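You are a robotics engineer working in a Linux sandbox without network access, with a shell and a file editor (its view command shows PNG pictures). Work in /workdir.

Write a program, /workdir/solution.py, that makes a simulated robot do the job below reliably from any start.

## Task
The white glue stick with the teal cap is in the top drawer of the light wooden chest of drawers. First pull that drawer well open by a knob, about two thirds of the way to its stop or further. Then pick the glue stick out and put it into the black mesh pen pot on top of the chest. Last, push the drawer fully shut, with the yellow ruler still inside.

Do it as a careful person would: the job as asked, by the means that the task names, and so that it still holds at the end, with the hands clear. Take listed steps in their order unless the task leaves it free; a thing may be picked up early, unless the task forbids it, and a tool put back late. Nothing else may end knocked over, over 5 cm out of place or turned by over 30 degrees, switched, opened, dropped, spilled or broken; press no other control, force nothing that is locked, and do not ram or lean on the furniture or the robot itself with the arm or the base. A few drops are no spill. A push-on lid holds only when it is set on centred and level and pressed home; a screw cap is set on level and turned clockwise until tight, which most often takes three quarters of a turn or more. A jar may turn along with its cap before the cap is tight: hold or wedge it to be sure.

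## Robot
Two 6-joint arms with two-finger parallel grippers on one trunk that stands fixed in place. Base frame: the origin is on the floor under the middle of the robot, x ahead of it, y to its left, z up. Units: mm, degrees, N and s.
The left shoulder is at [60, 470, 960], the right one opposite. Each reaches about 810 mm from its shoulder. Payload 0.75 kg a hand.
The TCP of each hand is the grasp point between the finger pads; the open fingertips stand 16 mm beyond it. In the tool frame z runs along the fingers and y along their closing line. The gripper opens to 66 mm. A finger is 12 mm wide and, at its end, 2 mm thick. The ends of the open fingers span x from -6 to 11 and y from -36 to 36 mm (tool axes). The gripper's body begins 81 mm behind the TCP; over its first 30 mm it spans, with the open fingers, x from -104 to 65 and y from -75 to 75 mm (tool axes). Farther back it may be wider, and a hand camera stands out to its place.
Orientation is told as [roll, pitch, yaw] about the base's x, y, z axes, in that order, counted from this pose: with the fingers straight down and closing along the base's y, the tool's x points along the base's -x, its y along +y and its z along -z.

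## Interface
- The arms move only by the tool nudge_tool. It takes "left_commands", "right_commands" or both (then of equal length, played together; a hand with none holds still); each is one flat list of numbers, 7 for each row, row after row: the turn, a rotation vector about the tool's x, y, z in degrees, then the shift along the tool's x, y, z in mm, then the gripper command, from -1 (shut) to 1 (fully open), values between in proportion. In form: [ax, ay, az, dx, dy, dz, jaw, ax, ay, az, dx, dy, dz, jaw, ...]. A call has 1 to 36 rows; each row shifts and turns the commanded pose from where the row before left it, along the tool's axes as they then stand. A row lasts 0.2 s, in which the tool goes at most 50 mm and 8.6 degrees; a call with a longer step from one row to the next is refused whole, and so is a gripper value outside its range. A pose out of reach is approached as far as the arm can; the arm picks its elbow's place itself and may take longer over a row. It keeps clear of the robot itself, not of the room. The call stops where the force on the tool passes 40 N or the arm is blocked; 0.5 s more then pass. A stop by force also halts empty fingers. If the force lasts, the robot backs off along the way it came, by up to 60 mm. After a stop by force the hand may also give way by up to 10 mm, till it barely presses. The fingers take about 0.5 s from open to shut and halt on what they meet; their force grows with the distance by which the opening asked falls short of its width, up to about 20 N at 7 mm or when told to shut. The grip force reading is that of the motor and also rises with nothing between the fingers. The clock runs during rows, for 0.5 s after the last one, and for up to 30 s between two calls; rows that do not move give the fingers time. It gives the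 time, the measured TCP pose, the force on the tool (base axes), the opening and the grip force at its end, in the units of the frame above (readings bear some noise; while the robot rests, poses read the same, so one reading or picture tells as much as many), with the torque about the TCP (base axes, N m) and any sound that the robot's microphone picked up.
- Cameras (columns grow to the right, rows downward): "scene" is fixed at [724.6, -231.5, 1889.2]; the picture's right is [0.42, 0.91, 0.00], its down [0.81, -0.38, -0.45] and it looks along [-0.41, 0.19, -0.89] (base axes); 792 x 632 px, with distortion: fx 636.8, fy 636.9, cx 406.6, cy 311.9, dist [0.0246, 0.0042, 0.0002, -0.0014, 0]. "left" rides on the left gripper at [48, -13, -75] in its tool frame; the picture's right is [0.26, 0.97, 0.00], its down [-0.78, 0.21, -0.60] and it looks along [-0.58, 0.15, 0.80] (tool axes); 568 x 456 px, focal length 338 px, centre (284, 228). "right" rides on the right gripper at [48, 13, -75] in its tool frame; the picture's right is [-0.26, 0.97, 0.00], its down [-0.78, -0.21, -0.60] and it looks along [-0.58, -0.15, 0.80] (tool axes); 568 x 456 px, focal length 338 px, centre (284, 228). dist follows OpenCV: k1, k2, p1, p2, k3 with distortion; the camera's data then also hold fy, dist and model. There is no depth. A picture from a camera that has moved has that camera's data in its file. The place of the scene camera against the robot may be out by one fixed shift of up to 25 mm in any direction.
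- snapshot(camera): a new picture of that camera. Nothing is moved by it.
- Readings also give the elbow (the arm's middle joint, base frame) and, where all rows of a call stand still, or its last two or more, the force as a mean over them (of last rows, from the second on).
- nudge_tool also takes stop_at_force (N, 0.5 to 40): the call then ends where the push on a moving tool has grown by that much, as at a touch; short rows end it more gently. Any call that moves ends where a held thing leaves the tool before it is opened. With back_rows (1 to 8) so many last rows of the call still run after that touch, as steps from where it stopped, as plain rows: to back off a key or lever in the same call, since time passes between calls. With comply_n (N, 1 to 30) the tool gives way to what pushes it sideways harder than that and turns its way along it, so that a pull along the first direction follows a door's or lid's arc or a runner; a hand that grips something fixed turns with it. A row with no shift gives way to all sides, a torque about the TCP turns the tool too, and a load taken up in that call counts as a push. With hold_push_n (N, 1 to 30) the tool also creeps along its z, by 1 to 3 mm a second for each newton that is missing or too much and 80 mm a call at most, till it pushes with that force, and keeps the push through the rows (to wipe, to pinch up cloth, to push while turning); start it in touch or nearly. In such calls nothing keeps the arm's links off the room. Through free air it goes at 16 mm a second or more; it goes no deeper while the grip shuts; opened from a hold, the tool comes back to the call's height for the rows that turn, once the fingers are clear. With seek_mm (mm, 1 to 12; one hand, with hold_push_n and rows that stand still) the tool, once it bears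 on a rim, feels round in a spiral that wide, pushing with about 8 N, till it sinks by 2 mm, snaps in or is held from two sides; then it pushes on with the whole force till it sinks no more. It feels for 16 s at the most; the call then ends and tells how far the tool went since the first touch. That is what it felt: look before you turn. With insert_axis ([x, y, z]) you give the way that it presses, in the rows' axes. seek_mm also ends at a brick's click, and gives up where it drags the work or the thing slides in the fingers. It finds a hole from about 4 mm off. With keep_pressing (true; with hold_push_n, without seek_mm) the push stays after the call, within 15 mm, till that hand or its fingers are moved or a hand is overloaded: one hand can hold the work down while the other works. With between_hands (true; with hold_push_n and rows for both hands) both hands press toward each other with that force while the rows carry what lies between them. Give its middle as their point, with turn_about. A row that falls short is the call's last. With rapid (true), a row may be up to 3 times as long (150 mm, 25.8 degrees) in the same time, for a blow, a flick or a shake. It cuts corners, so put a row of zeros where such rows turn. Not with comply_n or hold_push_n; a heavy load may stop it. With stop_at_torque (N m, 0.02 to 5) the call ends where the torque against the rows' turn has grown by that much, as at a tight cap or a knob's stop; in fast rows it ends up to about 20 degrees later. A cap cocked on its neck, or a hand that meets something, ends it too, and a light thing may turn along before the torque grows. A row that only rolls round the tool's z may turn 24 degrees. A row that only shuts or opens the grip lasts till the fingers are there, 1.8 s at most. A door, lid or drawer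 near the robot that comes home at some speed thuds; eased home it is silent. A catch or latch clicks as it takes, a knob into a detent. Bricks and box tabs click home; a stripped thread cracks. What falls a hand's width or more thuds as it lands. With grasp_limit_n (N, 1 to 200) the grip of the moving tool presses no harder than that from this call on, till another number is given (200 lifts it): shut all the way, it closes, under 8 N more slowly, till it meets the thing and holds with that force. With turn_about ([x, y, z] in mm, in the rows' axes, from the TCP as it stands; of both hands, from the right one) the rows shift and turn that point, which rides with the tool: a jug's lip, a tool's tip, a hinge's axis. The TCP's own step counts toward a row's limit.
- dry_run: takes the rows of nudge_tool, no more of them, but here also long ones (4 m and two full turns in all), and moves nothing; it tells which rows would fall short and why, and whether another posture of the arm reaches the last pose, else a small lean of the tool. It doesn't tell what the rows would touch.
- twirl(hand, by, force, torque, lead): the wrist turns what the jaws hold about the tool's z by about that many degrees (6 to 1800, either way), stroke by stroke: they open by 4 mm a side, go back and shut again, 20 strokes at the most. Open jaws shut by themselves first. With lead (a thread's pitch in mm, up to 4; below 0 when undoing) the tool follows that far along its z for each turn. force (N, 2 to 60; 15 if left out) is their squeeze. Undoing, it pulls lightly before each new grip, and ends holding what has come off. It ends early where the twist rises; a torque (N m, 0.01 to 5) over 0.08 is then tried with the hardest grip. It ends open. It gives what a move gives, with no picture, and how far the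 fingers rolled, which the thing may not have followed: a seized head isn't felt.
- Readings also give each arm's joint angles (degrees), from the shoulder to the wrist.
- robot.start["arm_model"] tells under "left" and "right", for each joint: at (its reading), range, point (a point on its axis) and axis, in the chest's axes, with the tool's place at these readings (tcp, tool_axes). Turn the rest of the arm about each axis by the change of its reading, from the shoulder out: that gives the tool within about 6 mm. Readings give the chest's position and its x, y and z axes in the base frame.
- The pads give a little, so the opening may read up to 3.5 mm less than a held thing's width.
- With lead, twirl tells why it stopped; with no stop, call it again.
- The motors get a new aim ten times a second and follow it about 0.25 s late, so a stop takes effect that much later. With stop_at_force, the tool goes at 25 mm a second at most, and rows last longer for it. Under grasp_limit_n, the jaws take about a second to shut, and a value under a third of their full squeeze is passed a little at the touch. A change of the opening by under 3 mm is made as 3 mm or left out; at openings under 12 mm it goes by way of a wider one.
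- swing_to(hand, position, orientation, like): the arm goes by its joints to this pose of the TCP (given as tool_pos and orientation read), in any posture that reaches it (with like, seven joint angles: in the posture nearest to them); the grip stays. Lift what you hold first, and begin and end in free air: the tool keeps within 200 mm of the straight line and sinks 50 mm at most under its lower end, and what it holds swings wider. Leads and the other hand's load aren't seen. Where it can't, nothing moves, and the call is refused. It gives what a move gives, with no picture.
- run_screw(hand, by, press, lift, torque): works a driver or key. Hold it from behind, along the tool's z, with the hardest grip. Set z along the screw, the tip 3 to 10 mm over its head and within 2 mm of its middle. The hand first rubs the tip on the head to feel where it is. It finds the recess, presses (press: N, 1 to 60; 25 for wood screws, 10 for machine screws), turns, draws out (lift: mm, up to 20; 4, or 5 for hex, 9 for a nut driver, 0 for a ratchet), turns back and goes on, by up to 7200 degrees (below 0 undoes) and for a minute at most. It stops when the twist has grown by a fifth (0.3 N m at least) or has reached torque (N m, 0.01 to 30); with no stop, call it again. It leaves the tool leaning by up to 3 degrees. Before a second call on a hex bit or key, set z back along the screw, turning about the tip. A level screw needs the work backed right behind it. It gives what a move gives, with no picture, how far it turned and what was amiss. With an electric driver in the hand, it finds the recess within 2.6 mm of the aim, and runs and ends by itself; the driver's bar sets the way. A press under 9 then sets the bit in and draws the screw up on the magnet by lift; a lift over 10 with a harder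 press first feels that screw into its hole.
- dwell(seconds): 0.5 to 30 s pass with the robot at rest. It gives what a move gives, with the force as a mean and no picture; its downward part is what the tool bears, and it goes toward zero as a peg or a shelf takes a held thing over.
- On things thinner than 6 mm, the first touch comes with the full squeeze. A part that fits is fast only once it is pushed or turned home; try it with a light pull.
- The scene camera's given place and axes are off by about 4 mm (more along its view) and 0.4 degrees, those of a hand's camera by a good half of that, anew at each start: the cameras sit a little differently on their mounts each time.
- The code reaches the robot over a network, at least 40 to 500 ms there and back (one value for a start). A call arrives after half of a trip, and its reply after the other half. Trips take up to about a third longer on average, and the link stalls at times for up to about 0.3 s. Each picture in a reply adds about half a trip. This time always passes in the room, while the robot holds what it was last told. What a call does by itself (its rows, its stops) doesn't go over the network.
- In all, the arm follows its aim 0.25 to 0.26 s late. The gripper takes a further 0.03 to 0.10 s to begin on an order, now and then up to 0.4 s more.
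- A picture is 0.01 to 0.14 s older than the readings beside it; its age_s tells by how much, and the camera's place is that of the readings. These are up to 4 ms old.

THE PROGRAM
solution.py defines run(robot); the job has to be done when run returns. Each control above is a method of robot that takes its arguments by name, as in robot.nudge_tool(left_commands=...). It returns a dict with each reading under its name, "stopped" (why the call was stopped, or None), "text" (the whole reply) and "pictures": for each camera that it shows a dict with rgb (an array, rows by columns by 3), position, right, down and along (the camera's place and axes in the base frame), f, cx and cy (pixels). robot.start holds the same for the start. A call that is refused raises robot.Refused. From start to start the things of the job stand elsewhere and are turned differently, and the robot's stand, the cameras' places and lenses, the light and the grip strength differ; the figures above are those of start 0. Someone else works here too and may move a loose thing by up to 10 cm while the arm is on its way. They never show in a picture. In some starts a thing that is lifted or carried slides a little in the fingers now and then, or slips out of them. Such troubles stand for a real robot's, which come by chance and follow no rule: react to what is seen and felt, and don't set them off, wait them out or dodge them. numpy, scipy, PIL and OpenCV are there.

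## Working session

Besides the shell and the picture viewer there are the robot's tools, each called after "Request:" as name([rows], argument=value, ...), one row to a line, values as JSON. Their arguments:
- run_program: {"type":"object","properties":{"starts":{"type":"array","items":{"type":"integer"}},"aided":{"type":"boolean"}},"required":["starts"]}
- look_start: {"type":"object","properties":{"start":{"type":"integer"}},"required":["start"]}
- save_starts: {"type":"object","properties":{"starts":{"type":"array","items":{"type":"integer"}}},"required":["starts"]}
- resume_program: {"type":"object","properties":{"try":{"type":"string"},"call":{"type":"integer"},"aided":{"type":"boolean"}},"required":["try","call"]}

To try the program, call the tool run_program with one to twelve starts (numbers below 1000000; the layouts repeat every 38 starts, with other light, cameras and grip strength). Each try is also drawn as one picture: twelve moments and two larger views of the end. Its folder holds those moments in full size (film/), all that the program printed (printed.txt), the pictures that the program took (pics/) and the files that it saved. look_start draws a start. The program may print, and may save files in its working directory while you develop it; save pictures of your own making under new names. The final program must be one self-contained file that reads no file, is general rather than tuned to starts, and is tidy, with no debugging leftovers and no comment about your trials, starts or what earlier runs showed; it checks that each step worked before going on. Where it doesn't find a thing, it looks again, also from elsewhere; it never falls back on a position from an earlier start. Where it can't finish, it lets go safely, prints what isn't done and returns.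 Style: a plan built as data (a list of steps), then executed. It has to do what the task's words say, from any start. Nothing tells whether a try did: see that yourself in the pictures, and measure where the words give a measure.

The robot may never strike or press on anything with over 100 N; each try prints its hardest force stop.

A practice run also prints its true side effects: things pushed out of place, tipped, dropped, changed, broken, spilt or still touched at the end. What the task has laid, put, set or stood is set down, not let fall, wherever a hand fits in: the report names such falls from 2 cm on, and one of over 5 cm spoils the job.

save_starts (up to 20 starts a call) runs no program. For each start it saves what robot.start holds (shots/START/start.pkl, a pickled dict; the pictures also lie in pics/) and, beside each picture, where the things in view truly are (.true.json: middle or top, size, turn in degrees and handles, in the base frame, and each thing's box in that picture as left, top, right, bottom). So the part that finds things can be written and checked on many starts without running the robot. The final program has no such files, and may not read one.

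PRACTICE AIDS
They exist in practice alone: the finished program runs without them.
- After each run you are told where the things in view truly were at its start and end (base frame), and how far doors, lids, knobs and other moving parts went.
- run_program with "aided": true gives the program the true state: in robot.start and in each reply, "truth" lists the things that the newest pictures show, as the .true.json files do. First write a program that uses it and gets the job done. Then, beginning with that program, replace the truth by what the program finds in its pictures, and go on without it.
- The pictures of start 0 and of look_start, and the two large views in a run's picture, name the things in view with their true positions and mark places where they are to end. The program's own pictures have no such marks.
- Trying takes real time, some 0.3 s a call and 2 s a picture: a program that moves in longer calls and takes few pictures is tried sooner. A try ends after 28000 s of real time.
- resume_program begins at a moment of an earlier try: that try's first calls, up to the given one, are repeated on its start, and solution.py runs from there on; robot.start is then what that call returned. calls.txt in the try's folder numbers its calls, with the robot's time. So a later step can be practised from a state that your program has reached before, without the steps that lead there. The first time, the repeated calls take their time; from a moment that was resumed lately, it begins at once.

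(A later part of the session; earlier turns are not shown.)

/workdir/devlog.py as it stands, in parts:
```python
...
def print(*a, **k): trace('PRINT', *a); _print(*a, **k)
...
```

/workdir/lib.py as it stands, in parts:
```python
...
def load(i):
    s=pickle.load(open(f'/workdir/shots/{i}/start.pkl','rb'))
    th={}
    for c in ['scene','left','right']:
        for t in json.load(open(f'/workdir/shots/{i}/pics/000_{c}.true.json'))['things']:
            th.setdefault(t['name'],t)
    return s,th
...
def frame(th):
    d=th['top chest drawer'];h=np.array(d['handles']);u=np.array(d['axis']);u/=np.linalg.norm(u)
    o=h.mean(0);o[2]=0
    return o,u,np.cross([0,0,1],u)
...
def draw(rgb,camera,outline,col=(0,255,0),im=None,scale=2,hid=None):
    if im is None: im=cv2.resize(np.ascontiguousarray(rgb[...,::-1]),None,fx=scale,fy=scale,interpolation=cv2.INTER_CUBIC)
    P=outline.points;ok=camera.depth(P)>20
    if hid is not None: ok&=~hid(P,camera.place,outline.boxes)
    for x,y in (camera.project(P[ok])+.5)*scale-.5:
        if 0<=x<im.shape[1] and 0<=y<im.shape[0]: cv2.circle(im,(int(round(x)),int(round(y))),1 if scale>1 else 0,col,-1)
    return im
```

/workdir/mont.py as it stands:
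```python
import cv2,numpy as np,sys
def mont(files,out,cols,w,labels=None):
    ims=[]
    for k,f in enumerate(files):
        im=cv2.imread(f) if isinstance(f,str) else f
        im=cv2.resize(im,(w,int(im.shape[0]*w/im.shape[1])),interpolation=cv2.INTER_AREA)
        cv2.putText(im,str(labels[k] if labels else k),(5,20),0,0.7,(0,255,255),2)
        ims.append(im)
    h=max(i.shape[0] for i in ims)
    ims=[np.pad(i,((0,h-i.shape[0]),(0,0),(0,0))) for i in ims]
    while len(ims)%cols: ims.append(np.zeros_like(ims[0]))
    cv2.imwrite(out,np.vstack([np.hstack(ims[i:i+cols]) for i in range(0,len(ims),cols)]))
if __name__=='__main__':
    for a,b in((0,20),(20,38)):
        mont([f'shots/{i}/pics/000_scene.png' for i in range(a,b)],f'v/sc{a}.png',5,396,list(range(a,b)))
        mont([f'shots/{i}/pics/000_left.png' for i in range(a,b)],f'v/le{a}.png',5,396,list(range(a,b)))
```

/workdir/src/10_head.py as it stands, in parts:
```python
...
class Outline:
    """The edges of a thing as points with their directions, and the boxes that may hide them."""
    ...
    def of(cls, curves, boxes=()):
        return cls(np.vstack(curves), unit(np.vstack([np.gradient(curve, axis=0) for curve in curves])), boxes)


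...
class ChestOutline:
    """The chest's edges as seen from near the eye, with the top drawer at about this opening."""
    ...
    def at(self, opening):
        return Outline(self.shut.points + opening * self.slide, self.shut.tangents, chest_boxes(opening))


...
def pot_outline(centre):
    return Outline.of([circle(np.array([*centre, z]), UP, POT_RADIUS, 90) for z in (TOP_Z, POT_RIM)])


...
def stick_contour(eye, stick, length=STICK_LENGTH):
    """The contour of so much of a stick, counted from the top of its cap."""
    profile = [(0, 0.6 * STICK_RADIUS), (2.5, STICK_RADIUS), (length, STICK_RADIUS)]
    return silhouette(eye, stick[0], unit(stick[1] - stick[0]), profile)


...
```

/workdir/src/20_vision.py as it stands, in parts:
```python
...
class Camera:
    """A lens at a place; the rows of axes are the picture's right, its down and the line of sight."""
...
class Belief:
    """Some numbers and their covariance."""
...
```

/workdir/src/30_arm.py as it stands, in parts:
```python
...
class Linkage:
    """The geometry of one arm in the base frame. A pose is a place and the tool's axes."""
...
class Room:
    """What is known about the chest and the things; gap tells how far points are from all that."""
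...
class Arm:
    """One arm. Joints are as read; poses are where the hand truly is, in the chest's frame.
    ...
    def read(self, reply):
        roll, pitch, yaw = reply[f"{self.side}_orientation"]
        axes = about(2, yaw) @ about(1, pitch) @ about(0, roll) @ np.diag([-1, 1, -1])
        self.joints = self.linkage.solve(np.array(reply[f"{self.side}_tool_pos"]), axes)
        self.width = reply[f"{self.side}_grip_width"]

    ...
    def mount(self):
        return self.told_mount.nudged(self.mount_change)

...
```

Request:
run_program(starts=[0,5,30], aided=true)

```text
start 0: the program ran to its end; ended at 288 s after 116 calls; force stops 0; side effects: none; picture: runs/016_start0/film.png
truly, at the start (base frame, mm): top chest drawer middle [818.0, 110.0, 767.0], slid to 0.0 (shut 0.0, open 343.0); pen pot middle [550.0, 218.0, 949.0], turned -105.0 degrees; desk fan vanes middle [701.0, 305.0, 1165.0], turned to 0.0 degrees (shut 0.0, open 180.0)
truly, at the end (base frame, mm): top chest drawer middle [818.0, 110.0, 767.0], slid to 0.0 (shut 0.0, open 343.0); glue stick middle [620.0, 206.0, 953.0], turned 0.0 degrees; pen pot middle [620.0, 212.0, 949.0], turned -105.0 degrees; desk fan vanes middle [701.0, 305.0, 1165.0], turned to 0.0 degrees (shut 0.0, open 180.0)
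truly, parts that move: top chest drawer slides from 0 (shut) to 343 (open) mm: 0 at the start, 0 to 276.3 on the way, 0 at the end; desk fan vanes turns from 0 (shut) to 180 (open) degrees: 0 at the start, 0 to 0 on the way, 0 at the end; desk fan speed dial turns from 0 (shut) to 120 (open) degrees: 0 at the start, 0 to 0 on the way, 0 at the end; dial turns from 0 (shut) to 355 (open) degrees: 0 at the start, 0 to 0 on the way, 0 at the end; second chest drawer slides from 0 (shut) to 343 (open) mm: 0 at the start, 0 to 0 on the way, 0 at the end
Done.

start 5: the program ran to its end; ended at 310 s after 110 calls; force stops 3, the hardest at 40 N; side effects: none; picture: runs/016_start5/film.png
truly, at the start (base frame, mm): top chest drawer middle [853.0, 217.0, 767.0], slid to 0.0 (shut 0.0, open 343.0); pen pot middle [597.0, 339.0, 949.0], turned 162.0 degrees
truly, at the end (base frame, mm): top chest drawer middle [853.0, 217.0, 767.0], slid to -0.0 (shut 0.0, open 343.0); glue stick middle [604.0, 313.0, 913.0], turned 123.0 degrees; pen pot middle [550.0, 354.0, 949.0], turned 157.0 degrees; desk fan vanes middle [736.0, 411.0, 1165.0], turned to 0.0 degrees (shut 0.0, open 180.0)
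truly, parts that move: top chest drawer slides from 0 (shut) to 343 (open) mm: 0 at the start, 0 to 272.4 on the way, -0 at the end; desk fan speed dial turns from 0 (shut) to 120 (open) degrees: 0 at the start, 0 to 0 on the way, 0 at the end; dial turns from 0 (shut) to 355 (open) degrees: 0 at the start, 0 to 0 on the way, 0 at the end; second chest drawer slides from 0 (shut) to 343 (open) mm: 0 at the start, 0 to 0 on the way, 0 at the end; desk fan vanes turns from 0 (shut) to 180 (open) degrees: 0 at the start, 0 to 0 on the way, 0 at the end
put the glue stick into the pen pot: things have shifted, and the way down is no longer free
put the glue stick into the pen pot: things have shifted, and the way down is no longer free
pick the glue stick out: there is no room for the hand round it
pick the glue stick out: there is no room for the hand round it
pick the glue stick out: there is no room for the hand round it
pick the glue stick out: there is no room for the hand round it
pick the glue stick out: there is no room for the hand round it
pick the glue stick out: there is no room for the hand round it
Not done: pick the glue stick out; put the glue stick into the pen pot; push the drawer fully shut; take the hands clear

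start 30: the program ran to its end; ended at 313 s after 126 calls; force stops 2, the hardest at 40 N; side effects: none; picture: runs/016_start30/film.png
truly, at the start (base frame, mm): top chest drawer middle [818.0, 110.0, 767.0], slid to 0.0 (shut 0.0, open 343.0); pen pot middle [617.0, 148.0, 949.0], turned 166.0 degrees
truly, at the end (base frame, mm): top chest drawer middle [818.0, 110.0, 767.0], slid to -0.0 (shut 0.0, open 343.0); glue stick middle [626.0, 134.0, 952.0], turned -66.0 degrees; pen pot middle [618.0, 147.0, 949.0], turned 165.0 degrees; desk fan vanes middle [701.0, 305.0, 1165.0], turned to 0.0 degrees (shut 0.0, open 180.0)
truly, parts that move: top chest drawer slides from 0 (shut) to 343 (open) mm: 0 at the start, 0 to 276.8 on the way, -0 at the end; desk fan speed dial turns from 0 (shut) to 120 (open) degrees: 0 at the start, 0 to 0 on the way, 0 at the end; dial turns from 0 (shut) to 355 (open) degrees: 0 at the start, 0 to 0 on the way, 0 at the end; second chest drawer slides from 0 (shut) to 343 (open) mm: 0 at the start, 0 to 0 on the way, 0 at the end; desk fan vanes turns from 0 (shut) to 180 (open) degrees: 0 at the start, 0 to 0 on the way, 0 at the end
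put the glue stick into the pen pot: things have shifted, and the way down is no longer free
Done.
```

```bash
cd /workdir; cut -c1-200 runs/016_start5/trace.txt | sed -n '/find_stick/,$p' | head -170
```

```text
> find_stick []
  #27 scene t 272.6+-1.7 true 272.4
     stick True [ 104.2 -261.3  778.5] true (array([ 102.2, -257.7,  779. ]), 0)
> pick []
  #28 l 11 at [ 180.  -240.5 1048.3] lag [ 0.  -1.9 11. ] q [ 62  31  64 -59  94  -4] F [ 8 26  3] w 66.0 T 75.6
  #29 l 20 at [  38.4 -565.8 1156.9] lag [ 7.9 -1.9  2.3] q [ -2 -18  90   1 108  -2] F [-9 10  9] w 66.0 T 80.3
  #30 scene t 272.7+-1.7 true 272.4
> choose_grasp [[[104.2, -261.3, 827.0], [104.2, -261.3, 730.0]]]
< choose_grasp ['Grasp(left w52.0 d13 a5 z[ -0.7  -0.6 -10. ] -3)', -10.5] cpu 18.4
> take ['Grasp(left w52.0 d13 a5 z[ -0.7  -0.6 -10. ] -3)']
  #31 l 4 at [  40.3 -568.1 1156.2] lag [5.9 0.4 2.9] q [ -2 -19  91   1 109  -2] F [-3  3  2] w 66.0 T 101.0
> view_of ['left', [104.2, -261.3, 807.6], 240]
  #32 l 13 at [  72.5 -349.3  939.4] lag [ 3.1 -0.  -9.2] q [ 13  10 106  30  60 -35] F [-3  2  6] w 66.0 T 104.5
  #33 look left scores [117. 117.] err [-1.6 -0.1 -0.3  4.7 -0.   0.2  4.6 -8.3  0.4] t 271.6+-1.6 true 272.4 jump [-1.5 -4.9  3.3] at [  71.  -354.2  942.6]
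     stick True [ 105.  -262.6  778.5] true (array([ 102.2, -257.7,  779. ]), 0)
  #34 l 4 at [  72.  -354.1  941. ] lag [ 2.1  0.  -7.6] q [ 13  11 106  31  60 -35] F [1 0 4] w 52.0 T 108.3
  #35 l 15 at [ 111.2 -257.   902.1] lag [ 1.3  0.8 -4.7] q [ 36  35  70  -8  78 -59] F [  3 -23  -3] w 52.0 T 112.0
  #36 look left scores [28. 23.] err [-1.6 -0.1 -0.3  4.5 -0.   0.2  4.7 -8.4  0.3] t 271.5+-1.5 true 272.4 jump [-0.3 -0.2 -0.3] at [ 110.9 -257.2  901.8]
     stick True [ 103.9 -263.1  778.5] true (array([ 102.2, -257.7,  779. ]), 0)
  #37 l 10 at [ 108.3 -256.9  853.5] lag [ 0.9 -4.9 -9.4] q [ 36  38  74  -9  71 -59] F [0 7 6] w 52.0 T 116.3
  #38 look left scores [-inf -inf] err [-1.6 -0.1 -0.3  4.5 -0.   0.2  4.7 -8.4  0.3] t 271.5+-1.5 true 272.4 jump [0. 0. 0.] at [ 108.3 -256.9  853.5]
     stick False [ 103.9 -263.1  778.5] true (array([ 102.2, -257.7,  779. ]), 0)
  #39 l 8 at [ 106.2 -262.1  817.8] lag [ 0.5 -4.9 -9.3] q [ 36  40  76  -9  66 -59] F [-1  5  6] w 52.0 T 119.3
  #40 l 4 at [ 106.1 -263.7  816.5] lag [ 0.6 -3.3 -7.9] q [ 36  41  76  -9  66 -59] F [ 0 -3  6] w 23.4 T 121.0
> withdraw []
  #41 l 7 at [ 110.2 -274.5  860.9] lag [ 1.6  1.4 13.9] q [ 36  35  77  -9  72 -59] F [-2 12 -6] w 23.4 T 123.6
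< pick None cpu 23.1
> put []
> view_of ['left', [-73.7, -269.8, 960.0], 300, 55]
  #42 l 12 at [ -41.5 -367.9 1126.2] lag [ 5.1 -4.  17.3] q [ 14  13  61  -7  93 -49] F [  0   0 -10] w 23.4 T 126.8
  #43 look left scores [38. 37.] err [-1.6 -0.  -0.3  5.2 -0.1 -0.   3.8 -8.1  0.3] t 271.5+-1.5 true 272.4 jump [ 0.8  2.  -0.9] at [ -40.7 -365.9 1125.3]
     load [ 3.6 -0.  -9. ] ang 5 -> [ 0.3 -0.  -4.6] ang 31 centre [ -39.  -336.3 1092.2] tilt 39 true (array([ -48.4, -353.2, 1090. ]), 16)
  #44 scene t 272.5+-1.7 true 272.4
     pot True [ -73.8 -269.8] true (array([ -76. , -267.6,  949. ]), 0)
  #45 l 22 at [ -59.3 -280.  1102.8] lag [ 4.6 -0.8 10.5] q [  26   13   76  -37   58 -131] F [-7 19  6] w 23.4 T 135.5
  #46 look left scores [39. 37.] err [-1.5  0.1 -0.2  5.3 -0.4 -0.1  2.9 -6.4  0.2] t 272.5+-1.7 true 272.4 jump [ 0.2  3.1 -1. ] at [ -59.1 -276.9 1101.7]
     load [ 0.3 -0.  -4.6] ang 31 -> [  8.6  -0.  -12. ] ang 41 centre [ -59.1 -276.4 1067.9] tilt 3 true (array([ -83.1, -262. , 1076. ]), 40)
  #47 scene t 272.7+-1.7 true 272.4
     pot False [ -73.8 -269.8] true (array([ -76. , -267.6,  949. ]), 0)
     pot False [ -73.8 -269.8] true (array([ -76. , -267.6,  949. ]), 0)
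> set_down ['left', [[[-56.6, -279.7, 1102.9], [-7.2, 4.2, -5.5]], [[-75.1, -269.0, 997.3], [-5.7, 3.3, -7.5]]], 36.0]
PRINT put the glue stick into the pen pot: things have shifted, and the way down is no longer free
> recover []
  #48 l 2 at [ -60.7 -277.7 1101.1] lag [1.6 0.8 0.6] q [  26   13   76  -36   58 -132] F [0 5 3] w 23.4 T 140.1
> withdraw []
  #49 l 4 at [ -69.5 -279.5 1123.2] lag [0.9 2.7 0.2] q [  24   14   71  -34   61 -135] F [  7 -19 -10] w 23.4 T 142.0
  #50 r 1 at [ 702.6   92.7 1158.7] lag [-0.4 -0.1 -0. ] q [  0 -19  91   0 109   0] F [0 0 1] w 66.0 T 142.9
> withdraw []
> put []
> view_of ['left', [-73.8, -269.8, 960.0], 300, 55]
  #51 l 10 at [ -63.6 -374.2 1135.1] lag [ 6.3 -2.9  8.4] q [  12    2   78  -10   72 -109] F [-10  15   7] w 23.4 T 146.1
  #52 look left scores [48. 48.] err [-1.4  0.1 -0.2  5.1 -0.3 -0.1  4.2 -4.8  0. ] t 272.9+-1.6 true 272.4 jump [ 1.2  1.7 -0.8] at [ -62.4 -372.5 1134.4]
     load [  8.6  -0.  -12. ] ang 41 -> [ 0.8 -0.  -4.5] ang 37 centre [ -47.7 -352.3 1097.7] tilt 33 true (array([ -77.4, -359.6, 1102. ]), 27)
  #53 scene t 272.7+-1.7 true 272.4
     pot True [ -73.7 -269.8] true (array([ -76. , -267.6,  949. ]), 0)
  #54 l 8 at [ -62.5 -275.6 1114.8] lag [2.6 3.4 0. ] q [  30   22   61  -46   76 -114] F [  6 -21 -11] w 23.4 T 151.9
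  #55 look left scores [24. 25.] err [-1.5  0.1 -0.2  5.  -0.2 -0.   4.4 -4.8  0.1] t 272.7+-1.7 true 272.4 jump [-0.2 -0.7  0.2] at [ -62.8 -276.3 1115.1]
     load [ 0.8 -0.  -4.5] ang 37 -> [ 11.8  -0.  -14.9] ang 43 centre [ -62.3 -276.  1085.5] tilt 3 true (array([ -92.3, -269.8, 1090. ]), 41)
  #56 scene t 272.7+-1.8 true 272.4
     pot False [ -73.7 -269.8] true (array([ -76. , -267.6,  949. ]), 0)
     pot False [ -73.7 -269.8] true (array([ -76. , -267.6,  949. ]), 0)
> set_down ['left', [[[-62.0, -271.8, 1100.2], [-7.9, 1.4, -6.0]], [[-74.2, -269.7, 992.6], [-6.1, 1.1, -7.8]]], 36.0]
PRINT put the glue stick into the pen pot: things have shifted, and the way down is no longer free
> recover []
  #57 l 1 at [ -64.5 -276.8 1113.2] lag [1.8 0.4 1.9] q [  29   22   61  -45   76 -114] F [ 2 -5 -3] w 23.4 T 156.6
> withdraw []
  #58 r 1 at [ 702.5   92.6 1158.7] lag [0.1 0.1 0. ] q [  0 -19  91   0 109   0] F [-1 -3 -2] w 66.0 T 157.9
> withdraw []
> put []
> view_of ['left', [-73.7, -269.8, 960.0], 300, 55]
  #59 l 11 at [ -11.6 -349.8 1135.7] lag [ 5.8 -4.7  7.8] q [ 27   8  70 -29  85 -66] F [-6 20  9] w 23.4 T 161.4
  #60 look left scores [61. 63.] err [-1.4  0.1 -0.2  4.7 -0.2 -0.1  5.  -5.9 -0.1] t 272.7+-1.6 true 272.4 jump [ 0.4 -1.4  0.2] at [ -11.2 -351.2 1135.9]
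     load [ 11.8  -0.  -14.9] ang 43 -> [ 0.9 -0.  -4.6] ang 38 centre [  -8.5 -326.6 1099.2] tilt 32 true (array([ -32.2, -342.6, 1104. ]), 27)
  #61 scene t 272.7+-1.7 true 272.4
     pot True [ -73.6 -269.7] true (array([ -76. , -267.6,  949. ]), 0)
  #62 l 16 at [ -61.7 -282.  1101.8] lag [ 5.  -1.9 11.3] q [  23    7   87  -36   42 -137] F [-5 17  6] w 23.4 T 168.9
  #63 look left scores [32. 28.] err [-1.4  0.1 -0.2  4.7 -0.2 -0.1  5.  -5.8 -0.1] t 272.7+-1.7 true 272.4 jump [-0.2 -0.1 -0. ] at [ -61.9 -282.1 1101.8]
     load [ 0.9 -0.  -4.6] ang 38 -> [  8.9  -0.  -12.3] ang 42 centre [ -64.3 -279.5 1068.6] tilt 9 true (array([ -87.3, -260.6, 1078. ]), 46)
  #64 scene t 272.7+-1.7 true 272.4
     pot False [ -73.6 -269.7] true (array([ -76. , -267.6,  949. ]), 0)
     pot False [ -73.6 -269.7] true (array([ -76. , -267.6,  949. ]), 0)
> set_down ['left', [[[-58.5, -282.4, 1102.5], [-6.4, 5.4, -5.4]], [[-74.8, -268.7, 1001.9], [-5.1, 4.3, -7.4]]], 36.0]
  #65 l 5 at [ -57.2 -280.3 1101.9] lag [ 6.5 -2.  12.3] q [  25    6   93  -47   36 -127] F [-7 18  4] w 23.4 T 174.3
  #66 l 19 at [ -73.1 -268.8 1001.5] lag [ 0.4  1.3 -2.3] q [  21   17   88  -32   39 -140] F [  7 -17  -5] w 23.4 T 178.8
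  #67 l 4 at [ -73.5 -268.7 1001.7] lag [ 0.8  1.2 -2.5] q [  21   17   88  -32   39 -140] F [  5 -11  -1] w 36.4 T 180.5
> withdraw []
  #68 l 10 at [ -31.8 -303.8 1060.3] lag [ 4.  -2.1 10.9] q [  25    6   93  -31   47 -140] F [-5 11  0] w 36.4 T 183.6
> find_stick []
  #69 scene t 272.7+-1.7 true 272.4
     stick True [ -76.4 -258.2  948.5] true (array([ -93. , -249.3,  949. ]), 28)
> stroke [0.0]
< plan_stroke ['left', 0, [-8.2, 2.9, -5.0], 0.0] cpu 1.1
> grip_knob ['left', 0, [-8.2, 2.9, -5.0]]
  #70 l 4 at [ -31.5 -304.9 1060.5] lag [ 3.7 -1.1 10.7] q [  25    6   93  -31   47 -140] F [-5 15  3] w 66.0 T 188.1
  #71 l 18 at [ 293.4 -275.   918.7] lag [ 1.9  1.3 -4.5] q [ 68  33  75 -36  84 -39] F [ -9 -19  -2] w 66.0 T 192.5
  #72 l 6 at [ 336.8 -223.8  830.1] lag [ 3.7  0.6 -5.6] q [ 78  57  62 -63  85 -24] F [-14 -20   6] w 66.0 T 194.4
  #73 look left scores [54. 54.] err [-1.2  0.1 -0.2  4.4  0.4 -0.3  4.5 -6.4  0.2] t 272.3+-1.6 true 272.4 jump [-0.4 -1.8  1.7] at [ 336.3 -225.6  831.8]
  #74 l 7 at [ 302.8 -209.1  799.8] lag [ 0.6 -1.4 -6.8] q [ 74  60  62 -65  81 -23] F [ -8 -15   7] w 66.0 T 197.8
  #75 look left scores [39. 34.] err [-1.2  0.1 -0.2  4.4  0.5 -0.3  4.6 -6.2  0.2] t 272.2+-1.3 true 272.4 jump [0.1 0.3 0.5] at [ 302.9 -208.8  800.2]
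  #76 l 6 at [ 275.2 -198.9  787.5] lag [ -0.6  -3.7 -10.4] q [ 71  61  63 -66  77 -22] F [5 6 4] w 66.0 T 200.9
  #77 l 2 at [ 274.5 -200.   784.8] lag [ -0.6  -4.1 -10.4] q [ 71  61  63 -67  77 -22] F [3 3 4] w 66.0 T 202.0
  #78 l 4 at [ 274.9 -201.9  782.2] lag [-1.  -2.2 -7.8] q [ 71  61  63 -66  77 -22] F [-1 -6  7] w 30.4 T 203.7
> drag ['left', 0.0, np.int64(20)]
  #79 l 9 at [ 250.2 -201.3  781.5] lag [-26.3   0.2  -7. ] q [ 69  59  69 -69  73 -20] F [22  0  6] w 30.2 T 206.2
  #80 l 9 at [ 197.7 -200.3  781. ] lag [-23.8  -1.8  -6.5] q [ 63  56  75 -73  68 -18] F [19 -1  8] w 30.2 T 208.8
  #81 l 9 at [ 144.9 -200.   780.9] lag [-20.9  -4.6  -6.4] q [ 57  54  79 -78  63 -17] F [17  3  6] w 30.2 T 211.4
  #82 l 9 at [  94.8 -199.3  780.6] lag [-20.8  -7.7  -6.2] q [ 51  53  81 -82  59 -17] F [14  2  5] w 30.2 T 213.9
  #83 l 9 at [  43.2 -199.4  780.6] lag [-19.2  -9.8  -6.2] q [ 45  53  82 -86  54 -17] F [14 10  4] w 30.2 T 216.4
  #84 l 4 at [  28.4 -199.2  780.6] lag [-23.  -12.   -6.2] q [ 44  53  83 -87  53 -17] F [15  1  7] w 30.2 T 217.9
  #85 l 4 at [  21.7 -199.   780.6] lag [-24.2 -12.6  -6.2] q [ 43  53  83 -88  52 -17] F [15 -4  8] w 30.2 T 219.4
  #86 l 4 at [  13.8 -199.1  780.7] lag [-24.4 -12.8  -6.2] q [ 42  53  83 -89  51 -17] F [15 -7  8] w 30.2 T 220.9
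  #87 l 4 at [   5.9 -199.3  780.9] lag [-24.4 -12.9  -6.5] q [ 41  53  83 -90  50 -17] F [ 15 -10   8] w 30.2 T 222.4
   SOUND heard: click
  #88 l 4 at [   0.9 -198.9  780.4] lag [-27.4 -13.4  -6. ] q [ 40  53  83 -90  50 -18] F [ 18 -18  10] w 30.2 T 223.9
   STOPPED stopped in row 4 (left hand): the force on the tool passed its limit at 40 N (the readings are from after the 
  #89 l 4 at [   1.  -198.7  780.6] lag [0. 0. 0.] q [ 40  53  82 -89  50 -18] F [ 0 -2  1] w 30.2 T 225.5
< drag True cpu 0.0
  #90 l 1 at [   1.  -198.7  780.6] lag [0. 0. 0.] q [ 40  53  82 -89  50 -18] F [ 0 -3  2] w 30.2 T 226.4
  #91 l 4 at [   1.4 -198.5  780.8] lag [-0.4 -0.2 -0.2] q [ 40  53  82 -89  50 -18] F [ 0 -2  1] w 66.0 T 228.1
  #92 l 10 at [  64.2 -226.   816.1] lag [ 2.   1.1 11.8] q [ 48  44  93 -86  55 -16] F [  0  17 -11] w 66.0 T 230.8
  #93 look left scores [60. 59.] err [-1.2  0.1 -0.2  4.9  0.5 -0.1  4.4 -4.7  0.2] t 2.5+-1.6 true -0.0 jump [ 0.5  0.4 -1.1] at [  64.7 -225.6  815. ]
< stroke True cpu 4.2
> clear_hands []
  #94 l 9 at [  52.1 -285.1  972.1] lag [-0.6 -1.6  6.6] q [ 42  17  94 -52  61 -14] F [-1 17 -2] w 66.0 T 234.8
  #95 l 20 at [  47.8 -570.1 1154.2] lag [2.9 0.6 5.7] q [ -1 -19  92   0 108  -1] F [  0   0 -10] w 66.0 T 239.5
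  #96 scene t 2.9+-4.3 true -0.0
     pot True [ -50.8 -313. ] true (array([ -53.4, -311.5,  949. ]), 0)
     stick True [ -60.9 -245.6  912.2] true (array([ -62.6, -244.3,  913. ]), 90)
> pick []
> choose_grasp [[[-13.5, -255.5, 912.2], [-108.4, -235.7, 912.2]]]
< choose_grasp [None, -inf] cpu 7.9
PRINT pick the glue stick out: there is no room for the hand round it
> recover []
  #97 l 1 at [  46.7 -572.5 1155.7] lag [ 1.1  2.4 -1.5] q [ -2 -19  92   1 109  -2] F [-6  7 10] w 66.0 T 251.5
> withdraw []
  #98 r 1 at [ 702.8   92.6 1158.9] lag [-0.3 -0.  -0.2] q [  0 -19  91   0 109   0] F [ 1 -1 -1] w 66.0 T 252.9
> withdraw []
> pick []
> choose_grasp [[[-13.5, -255.5, 912.2], [-108.4, -235.7, 912.2]]]
< choose_grasp [None, -inf] cpu 8.3
PRINT pick the glue stick out: there is no room for the hand round it
> recover []
  #99 l 1 at [  45.2 -574.6 1154.7] lag [1.5 2.1 1. ] q [ -3 -19  92   2 108  -3] F [-2  3  1] w 66.0 T 262.5
> withdraw []
  #100 r 1 at [ 702.8   92.6 1158.9] lag [0. 0. 0.] q [  0 -19  91   0 109   0] F [1 0 0] w 66.0 T 263.9
> withdraw []
> pick []
> choose_grasp [[[-13.5, -255.5, 912.2], [-108.4, -235.7, 912.2]]]
< choose_grasp [None, -inf] cpu 8.4
PRINT pick the glue stick out: there is no room for the hand round it
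> recover []
  #101 l 1 at [  43.5 -576.4 1155.5] lag [ 1.7  1.8 -0.8] q [ -4 -19  92   2 108  -4] F [-5  7  8] w 66.0 T 273.5
> withdraw []
  #102 r 1 at [ 702.8   92.6 1158.9] lag [0. 0. 0.] q [  0 -19  91   0 109   0] F [0 1 0] w 66.0 T 274.9
> withdraw []
> pick []
> choose_grasp [[[-13.5, -255.5, 912.2], [-108.4, -235.7, 912.2]]]
< choose_grasp [None, -inf] cpu 8.4
PRINT pick the glue stick out: there is no room for the hand round it
> recover []
  #103 l 1 at [  41.4 -579.2 1155.2] lag [2.  2.8 0.3] q [ -6 -20  92   3 108  -5] F [-1  3  0] w 66.0 T 284.6
> withdraw []
  #104 r 1 at [ 702.8   92.6 1158.9] lag [-0.  0.  0.] q [  0 -19  91   0 109   0] F [0 0 0] w 66.0 T 286.0
> withdraw []
> pick []
  #105 l 1 at [  48.4 -572.7 1156.3] lag [2.4 3.2 3.6] q [ -2 -19  92   1 108  -2] F [  1  -2 -10] w 66.0 T 287.3
  #106 scene t 3.7+-5.5 true -0.0
> choose_grasp [[[-13.5, -255.5, 912.2], [-108.4, -235.7, 912.2]]]
< choose_grasp [None, -inf] cpu 8.5
PRINT pick the glue stick out: there is no room for the hand round it
```

View /workdir/runs/016_start5/film.png

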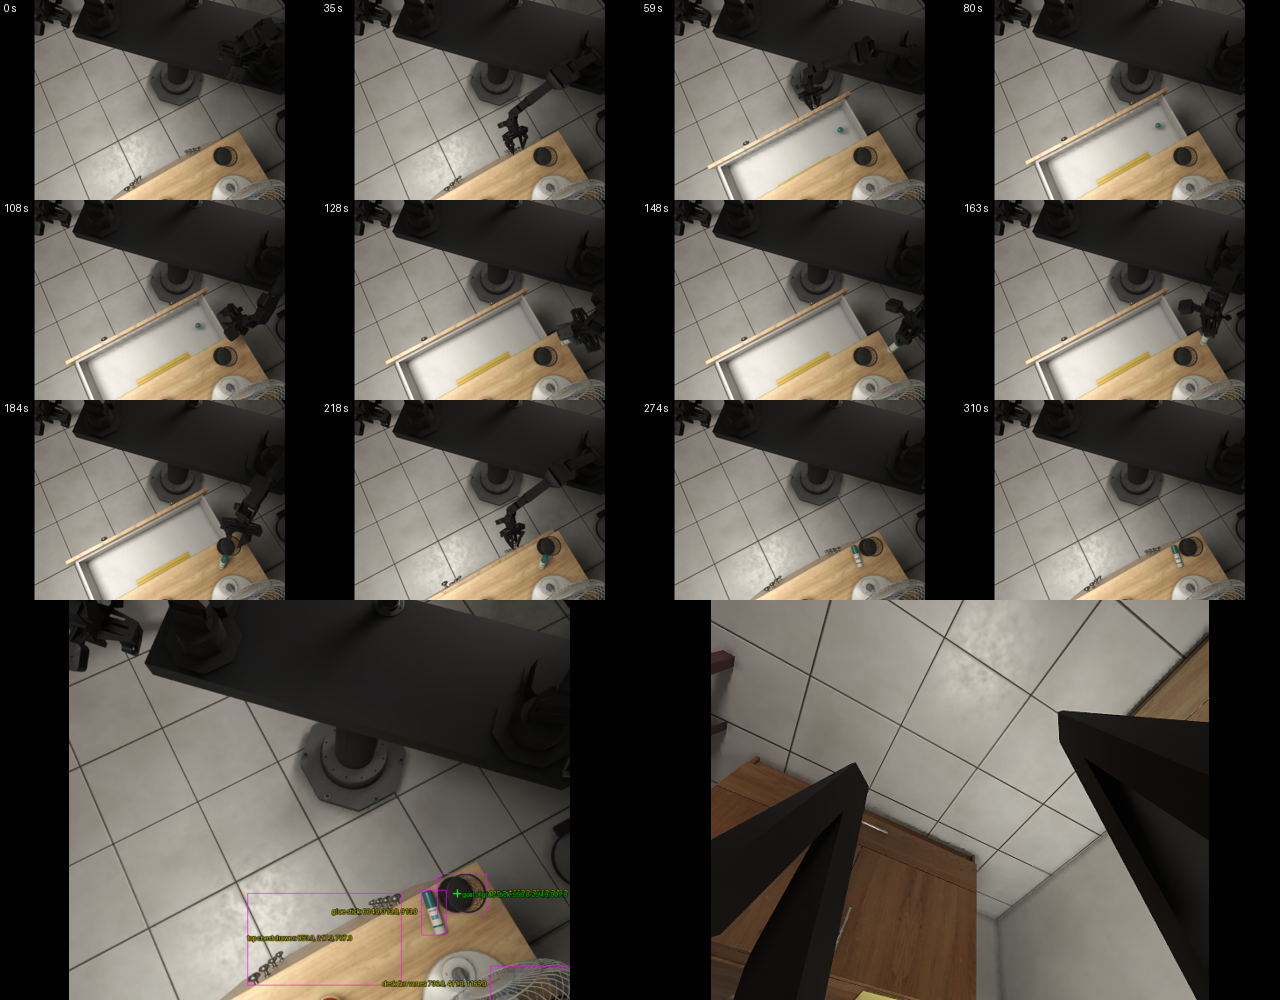

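```bash
cd /workdir; cat > dv.py <<'EOF'
import sys,time,glob,pickle
from lib import *
from mont import mont
exec(''.join(open(f).read()+'\n\n' for f in sorted(glob.glob('/workdir/src/[1-8]*.py'))))
np.set_printoptions(suppress=True,linewidth=220,precision=1)
class Fake:
    def __init__(s,start): s.start=start
def setup(start,th):
    o,u,v=frame(th);room=Room();room.origin=o;room.axes=np.column_stack([u,v,[0,0,1]])
    arms=[Arm(Fake(start),s,room) for s in('left','right')];arms[0].other=arms[1];arms[1].other=arms[0]
    return room,arms
def logs(run):
    L=pickle.load(open(f'/workdir/runs/{run}/log.pkl','rb'))
    files={s:sorted(glob.glob(f'/workdir/runs/{run}/pics/*_{s}.png')) for s in('left','right','scene')}
    files['scene']=files['scene'][1:]
    for e in L:
        if e['side'] in files:
            f=files[e['side']].pop(0)[:-4];e['file']=f;e.setdefault('n',-1);e['run']=run
            if run[:3]=='007':
                j=json.load(open(f+'.json'));e['raw']=dict(e['raw'],**{k:np.array(j[k]) for k in ('position','right','down','along')})
            e['raw']['rgb']=cv2.imread(f+'.png')[...,::-1].copy()
    return L
def rebuild(e):
    room=Room();room.__dict__.update({k:v for k,v in e['room'].items() if not isinstance(v,dict)})
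    a=Arm.__new__(Arm);a.side=e['side'];a.room=room;a.linkage=Linkage(a.side);a.belief=Belief(*e['belief']);a.width=e['width'];a.load=e['load'];a.joints=e['joints'];a.joints_at_look=e['at_look']
    a.told_mount=Camera(e['raw'],*e['told']);a.mount_change=e['mount'];a.mount_score=1000
    return a
def truth(e,name):
    for t in e['truth']:
        if t['name']==name: return t
def gam(rgb,g=.7): return (255*(rgb/255)**g).astype(np.uint8)
EOF
cat > ov.py <<'EOF'
from dv import *
ims=[];lab=[]
for spec in sys.argv[1:]:
    run,ns=spec.split(':')
    for e in logs(run):
        if (ns=='all' or str(e['n']) in ns.split(',') or ns=='load' and e.get('load') is not None):
            cam=Camera(e['raw'],*e['cam']);im=draw(gam(e['raw']['rgb']),cam,ChestOutline(e['cam'][0],e['opening']).at(e['opening']),hid=hidden)
            if e['room']['pot'] is not None: draw(None,cam,pot_outline(e['room']['pot']),(255,0,255),im)
            if e['room']['stick'] is not None: draw(None,cam,Outline.of([stick_contour(cam.place,e['room']['stick'])]),(0,0,255),im)
            if e.get('load') is not None:
                m=rebuild(e).mount()
                draw(None,m,Outline.of([stick_contour(m.place,e['load'])]),(0,0,255),im);draw(None,m,Outline.of([stick_contour(m.place,e['load_after'])]),(0,255,255),im)
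            ims.append(im);lab.append(f"{run[9:]} {e['n']}")
c=2 if len(ims)<=4 else 3 if len(ims)<=9 else 4
mont(ims,'v/a.png',c,min(1700//c,700),lab)
EOF
python3 ov.py 016_start5:36,38,43,46 016_start0:load 016_start30:load; grep -A1 -h "look .*" runs/016_start{0,30}/trace.txt | grep load
```

```text
     load [-7.5 -0.  -4.4] ang -50 -> [ 6.7 -0.   7.6] ang -57 centre [  72.9 -336.9 1083.2] tilt 46 true (array([  67.9, -333.8, 1083. ]), 25)
     load [ 6.7 -0.   7.6] ang -57 -> [ 6.7 -0.   7.6] ang -57 centre [ -90.7 -219.  1076.4] tilt 9 true (array([ -95.5, -214.3, 1080. ]), 31)
     load [-4.  -0.  -7.3] ang -30 -> [ -1.5  -0.  -13.4] ang -30 centre [ -61.4 -268.9 1108.2] tilt 49 true (array([ -65.1, -265.9, 1110. ]), 49)
     load [ -1.5  -0.  -13.4] ang -30 -> [  2.2  -0.  -14.8] ang -26 centre [ -51.4 -186.6 1078.9] tilt 20 true (array([ -53.7, -183.8, 1077. ]), 16)
     load [  2.2  -0.  -14.8] ang -26 -> [  1.   -0.  -15.8] ang -26 centre [  26.1 -283.7 1090.4] tilt 28 true (array([  24.7, -277.9, 1090. ]), 31)
     load [  1.   -0.  -15.8] ang -26 -> [  1.1  -0.  -15.9] ang -26 centre [ -54.4 -198.7 1074.1] tilt 20 true (array([ -57.3, -187.4, 1070. ]), 17)
```

View /workdir/v/a.png

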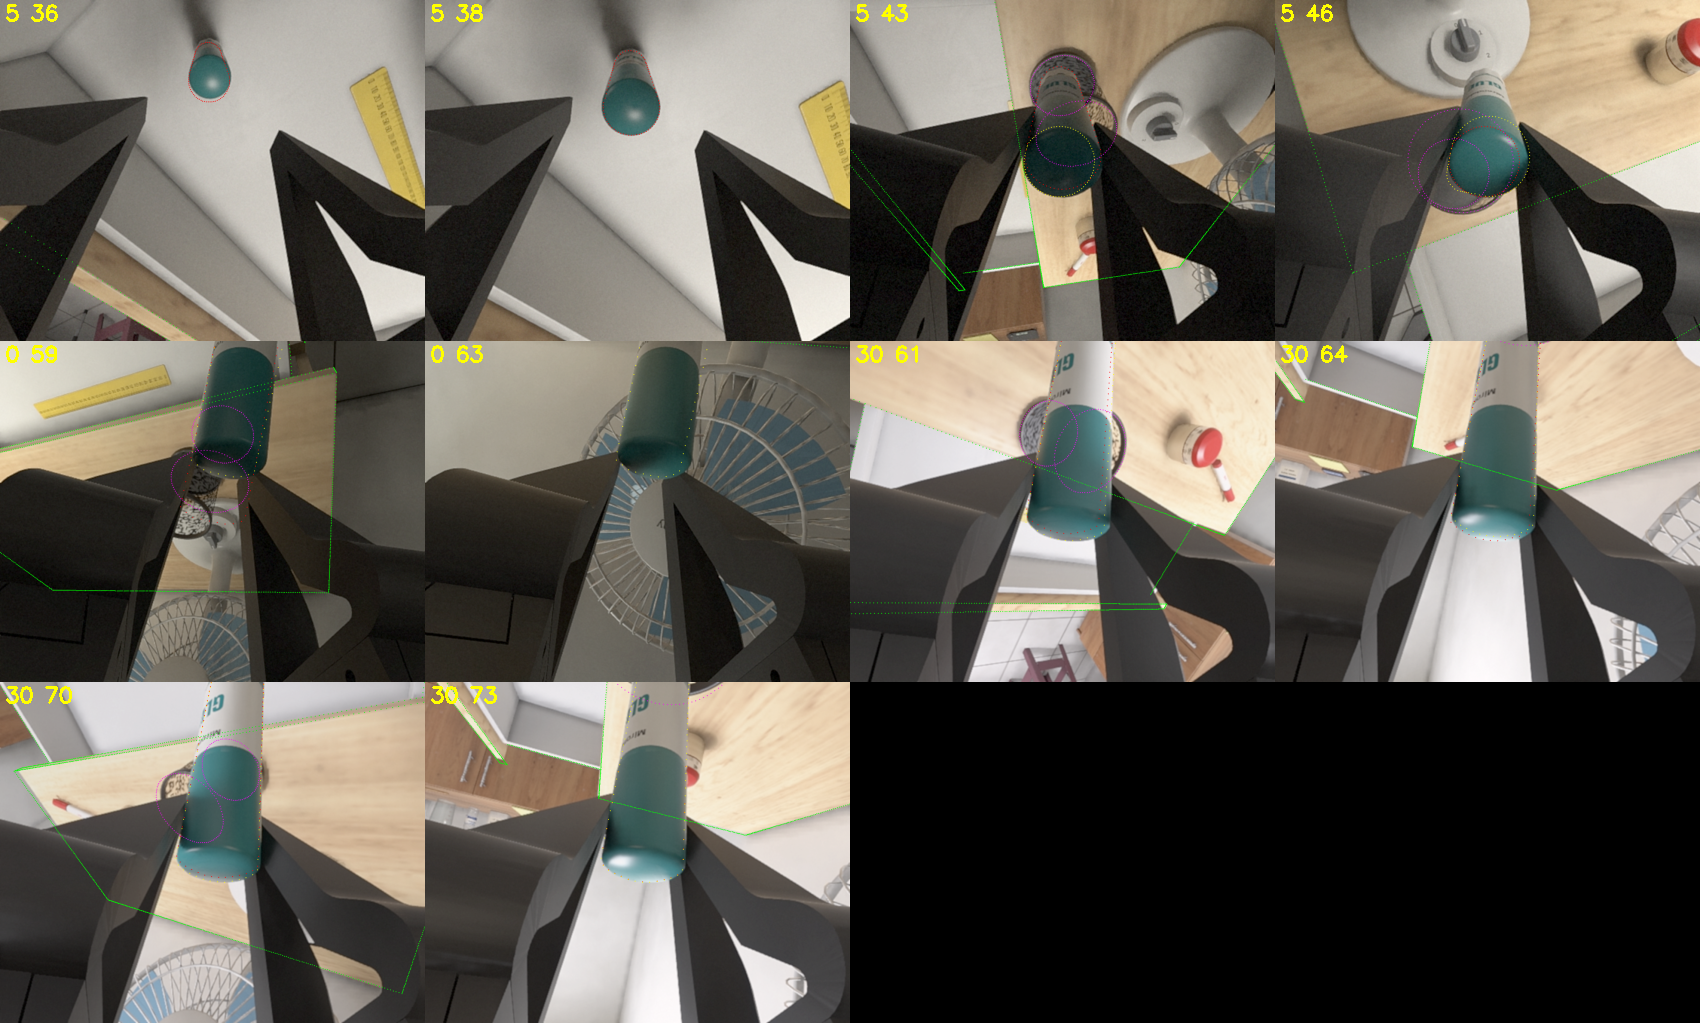

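```bash
cd /workdir; python3 - <<'EOF'
from dv import *
L=logs('016_start0')
for e in L:
    if e.get('load') is not None: print(truth(e,'glue stick'))
EOF
cut -c1-190 runs/016_start0/trace.txt | sed -n '/> take/,/> stroke/p'; python3 ov.py 016_start0:52,54,59 016_start5:43
```

```text
{'name': 'glue stick', 'centre': [413.0, 178.0, 1083.0], 'size': [25.0, 24.0, 97.0], 'yaw': -1.0, 'tilt': 25, 'foot_top_z': [1032.0, 1134.0]}
{'name': 'glue stick', 'centre': [613.0, 209.0, 1080.0], 'size': [25.0, 24.0, 97.0], 'yaw': 2.0, 'tilt': 31, 'foot_top_z': [1031.0, 1128.0]}
> take ['Grasp(left w52.0 d13 a-50 z[-3.2  6.9 -6.4] -13)']
  #46 l 4 at [ -60.8 -624.1 1157.5] lag [2.4 0.9 1.3] q [ -1 -19  91   1 109  -1] F [-1  1  0] w 66.0 T 141.4
> view_of ['left', [53.6, -83.0, 807.6], 240]
  #47 l 16 at [ 103.1 -293.2 1047.5] lag [ 3.9  4.7 -3.3] q [38 14 77 17 70 45] F [  2 -16  -4] w 66.0 T 145.6
  #48 l 7 at [  90.  -168.7  929.3] lag [ 2.5  3.2 -3.1] q [42 37 65  5 48 57] F [  0 -20   0] w 66.0 T 147.9
  #49 look left scores [60. 63.] err [ 0.1  0.   0.5 -2.4  0.2 -0.5  5.7  1.   1.2] t 277.8+-2.2 true 276.3 jump [-2.3 -0.  -1.9] at [  87.7 -168.7  927.4]
     stick True [ 50.1 -79.1 778.5] true (array([ 50.9, -79.2, 779. ]), 0)
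  #50 l 4 at [  87.7 -165.5  928.3] lag [ 2.5 -0.  -4. ] q [42 37 64  4 47 57] F [-1 -4  3] w 52.0 T 151.7
  #51 l 11 at [  73.9 -135.1  877.7] lag [ 2.8 -0.9 -7.8] q [ 47  43  74 -51  26  70] F [0 2 4] w 52.0 T 154.7
  #52 look left scores [29. 32.] err [-0.2 -0.1  0.3 -2.7  0.5 -0.4  4.6  0.8  1.1] t 277.8+-2.2 true 276.3 jump [-5.5  0.1  2.5] at [  68.4 -135.   880.3]
     stick True [ 42.2 -74.2 778.5] true (array([ 50.9, -79.2, 779. ]), 0)
  #53 l 11 at [  54.6 -100.3  839.9] lag [-2.   1.1 -2.5] q [ 46  53  61 -46  26  63] F [ -1 -21   4] w 52.0 T 159.1
  #54 look left scores [28. 40.] err [-0.1 -0.1  0.3 -2.7  0.5 -0.5  5.4  0.9  1.1] t 277.8+-2.2 true 276.3 jump [ 2.1  0.1 -0. ] at [  56.7 -100.2  839.8]
     stick True [ 44.8 -74.9 778.5] true (array([ 50.9, -79.2, 779. ]), 0)
  #55 l 7 at [ 45.5 -76.5 817.6] lag [-1.9  0.7 -1.9] q [ 45  62  48 -38  29  54] F [  0 -25   6] w 52.0 T 162.9
  #56 l 4 at [ 45.2 -76.4 817.4] lag [-1.6  0.5 -1.7] q [ 45  62  48 -38  29  54] F [ 1 -7  5] w 21.8 T 164.6
> withdraw []
  #57 l 17 at [ 123.6 -169.2  902.3] lag [ 1.3 -0.6 18.2] q [ 54  35  82 -53  30  76] F [ 2 19 -6] w 19.4 T 169.2
< pick None cpu 19.2
> put []
> view_of ['left', [-54.4, -267.1, 960.0], 300, 55]
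  #58 l 14 at [  31.4 -323.5 1127.2] lag [ 0.3 -5.2 13.3] q [37 17 55 -3 95 52] F [ 0  1 -7] w 19.2 T 172.9
  #59 look left scores [78. 82.] err [ 0.1 -0.   0.4 -1.9  0.6 -0.8  6.2  3.3  0.7] t 277.8+-2.2 true 276.2 jump [ 5.   3.1 -1.7] at [  36.4 -320.4 1125.5]
     load [-7.5 -0.  -4.4] ang -50 -> [ 6.7 -0.   7.6] ang -57 centre [  72.9 -336.9 1083.2] tilt 46 true (array([  67.9, -333.8, 1083. ]), 25)
  #60 scene t 277.8+-2.1 true 276.2
     pot True [ -99.3 -213.5] true (array([-102.5, -211.4,  949. ]), 0)
  #61 l 9 at [ -55.2 -277.8 1206.7] lag [ 2.2 -4.3 12. ] q [ 42  16  57 -47  74  63] F [-2 18 10] w 19.2 T 179.2
  #62 l 5 at [ -80.4 -225.7 1133.4] lag [-0.5  1.6 -5.7] q [ 40  22  68 -60  58  76] F [1 2 5] w 19.2 T 181.0
  #63 look left scores [6. 6.] err [ 0.1 -0.   0.4 -1.9  0.6 -0.8  6.2  3.3  0.7] t 277.8+-2.1 true 276.2 jump [0. 0. 0.] at [ -80.4 -225.7 1133.4]
     load [ 6.7 -0.   7.6] ang -57 -> [ 6.7 -0.   7.6] ang -57 centre [ -90.7 -219.  1076.4] tilt 9 true (array([ -95.5, -214.3, 1080. ]), 31)
  #64 scene t 277.8+-2.1 true 276.2
     pot True [ -99.3 -213.7] true (array([-102.5, -211.4,  949. ]), 0)
> set_down ['left', [[[-80.9, -224.3, 1127.6], [-8.0, 4.6, -3.9]], [[-105.0, -210.4, 1016.5], [-6.8, 3.9, -6.2]]], 36.0]
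  #65 l 2 at [ -81.4 -223.3 1126.4] lag [ 0.7  0.8 -4.6] q [ 40  23  69 -62  57  78] F [2 2 5] w 19.2 T 185.2
  #66 l 20 at [-104.  -210.8 1016.9] lag [-1.5  1.8 -0.9] q [ 35  31  67 -47  54  72] F [  4 -17  -1] w 19.2 T 190.0
  #67 l 4 at [-104.5 -209.7 1017.4] lag [-1.   0.6 -1.4] q [ 35  32  67 -47  54  72] F [ 1 -8  0] w 36.2 T 191.7
> withdraw []
  #68 l 7 at [ -90.2 -218.5 1069.3] lag [ 2.6 -3.8 24.2] q [ 37  28  62 -43  61  65] F [-1  2 -8] w 36.2 T 194.3
> find_stick []
  #69 scene t 277.7+-2.1 true 276.2
     stick True [ -84.7 -218.7  948.5] true (array([ -98.3, -207.2,  953. ]), 26)
> stroke [0.0]
```

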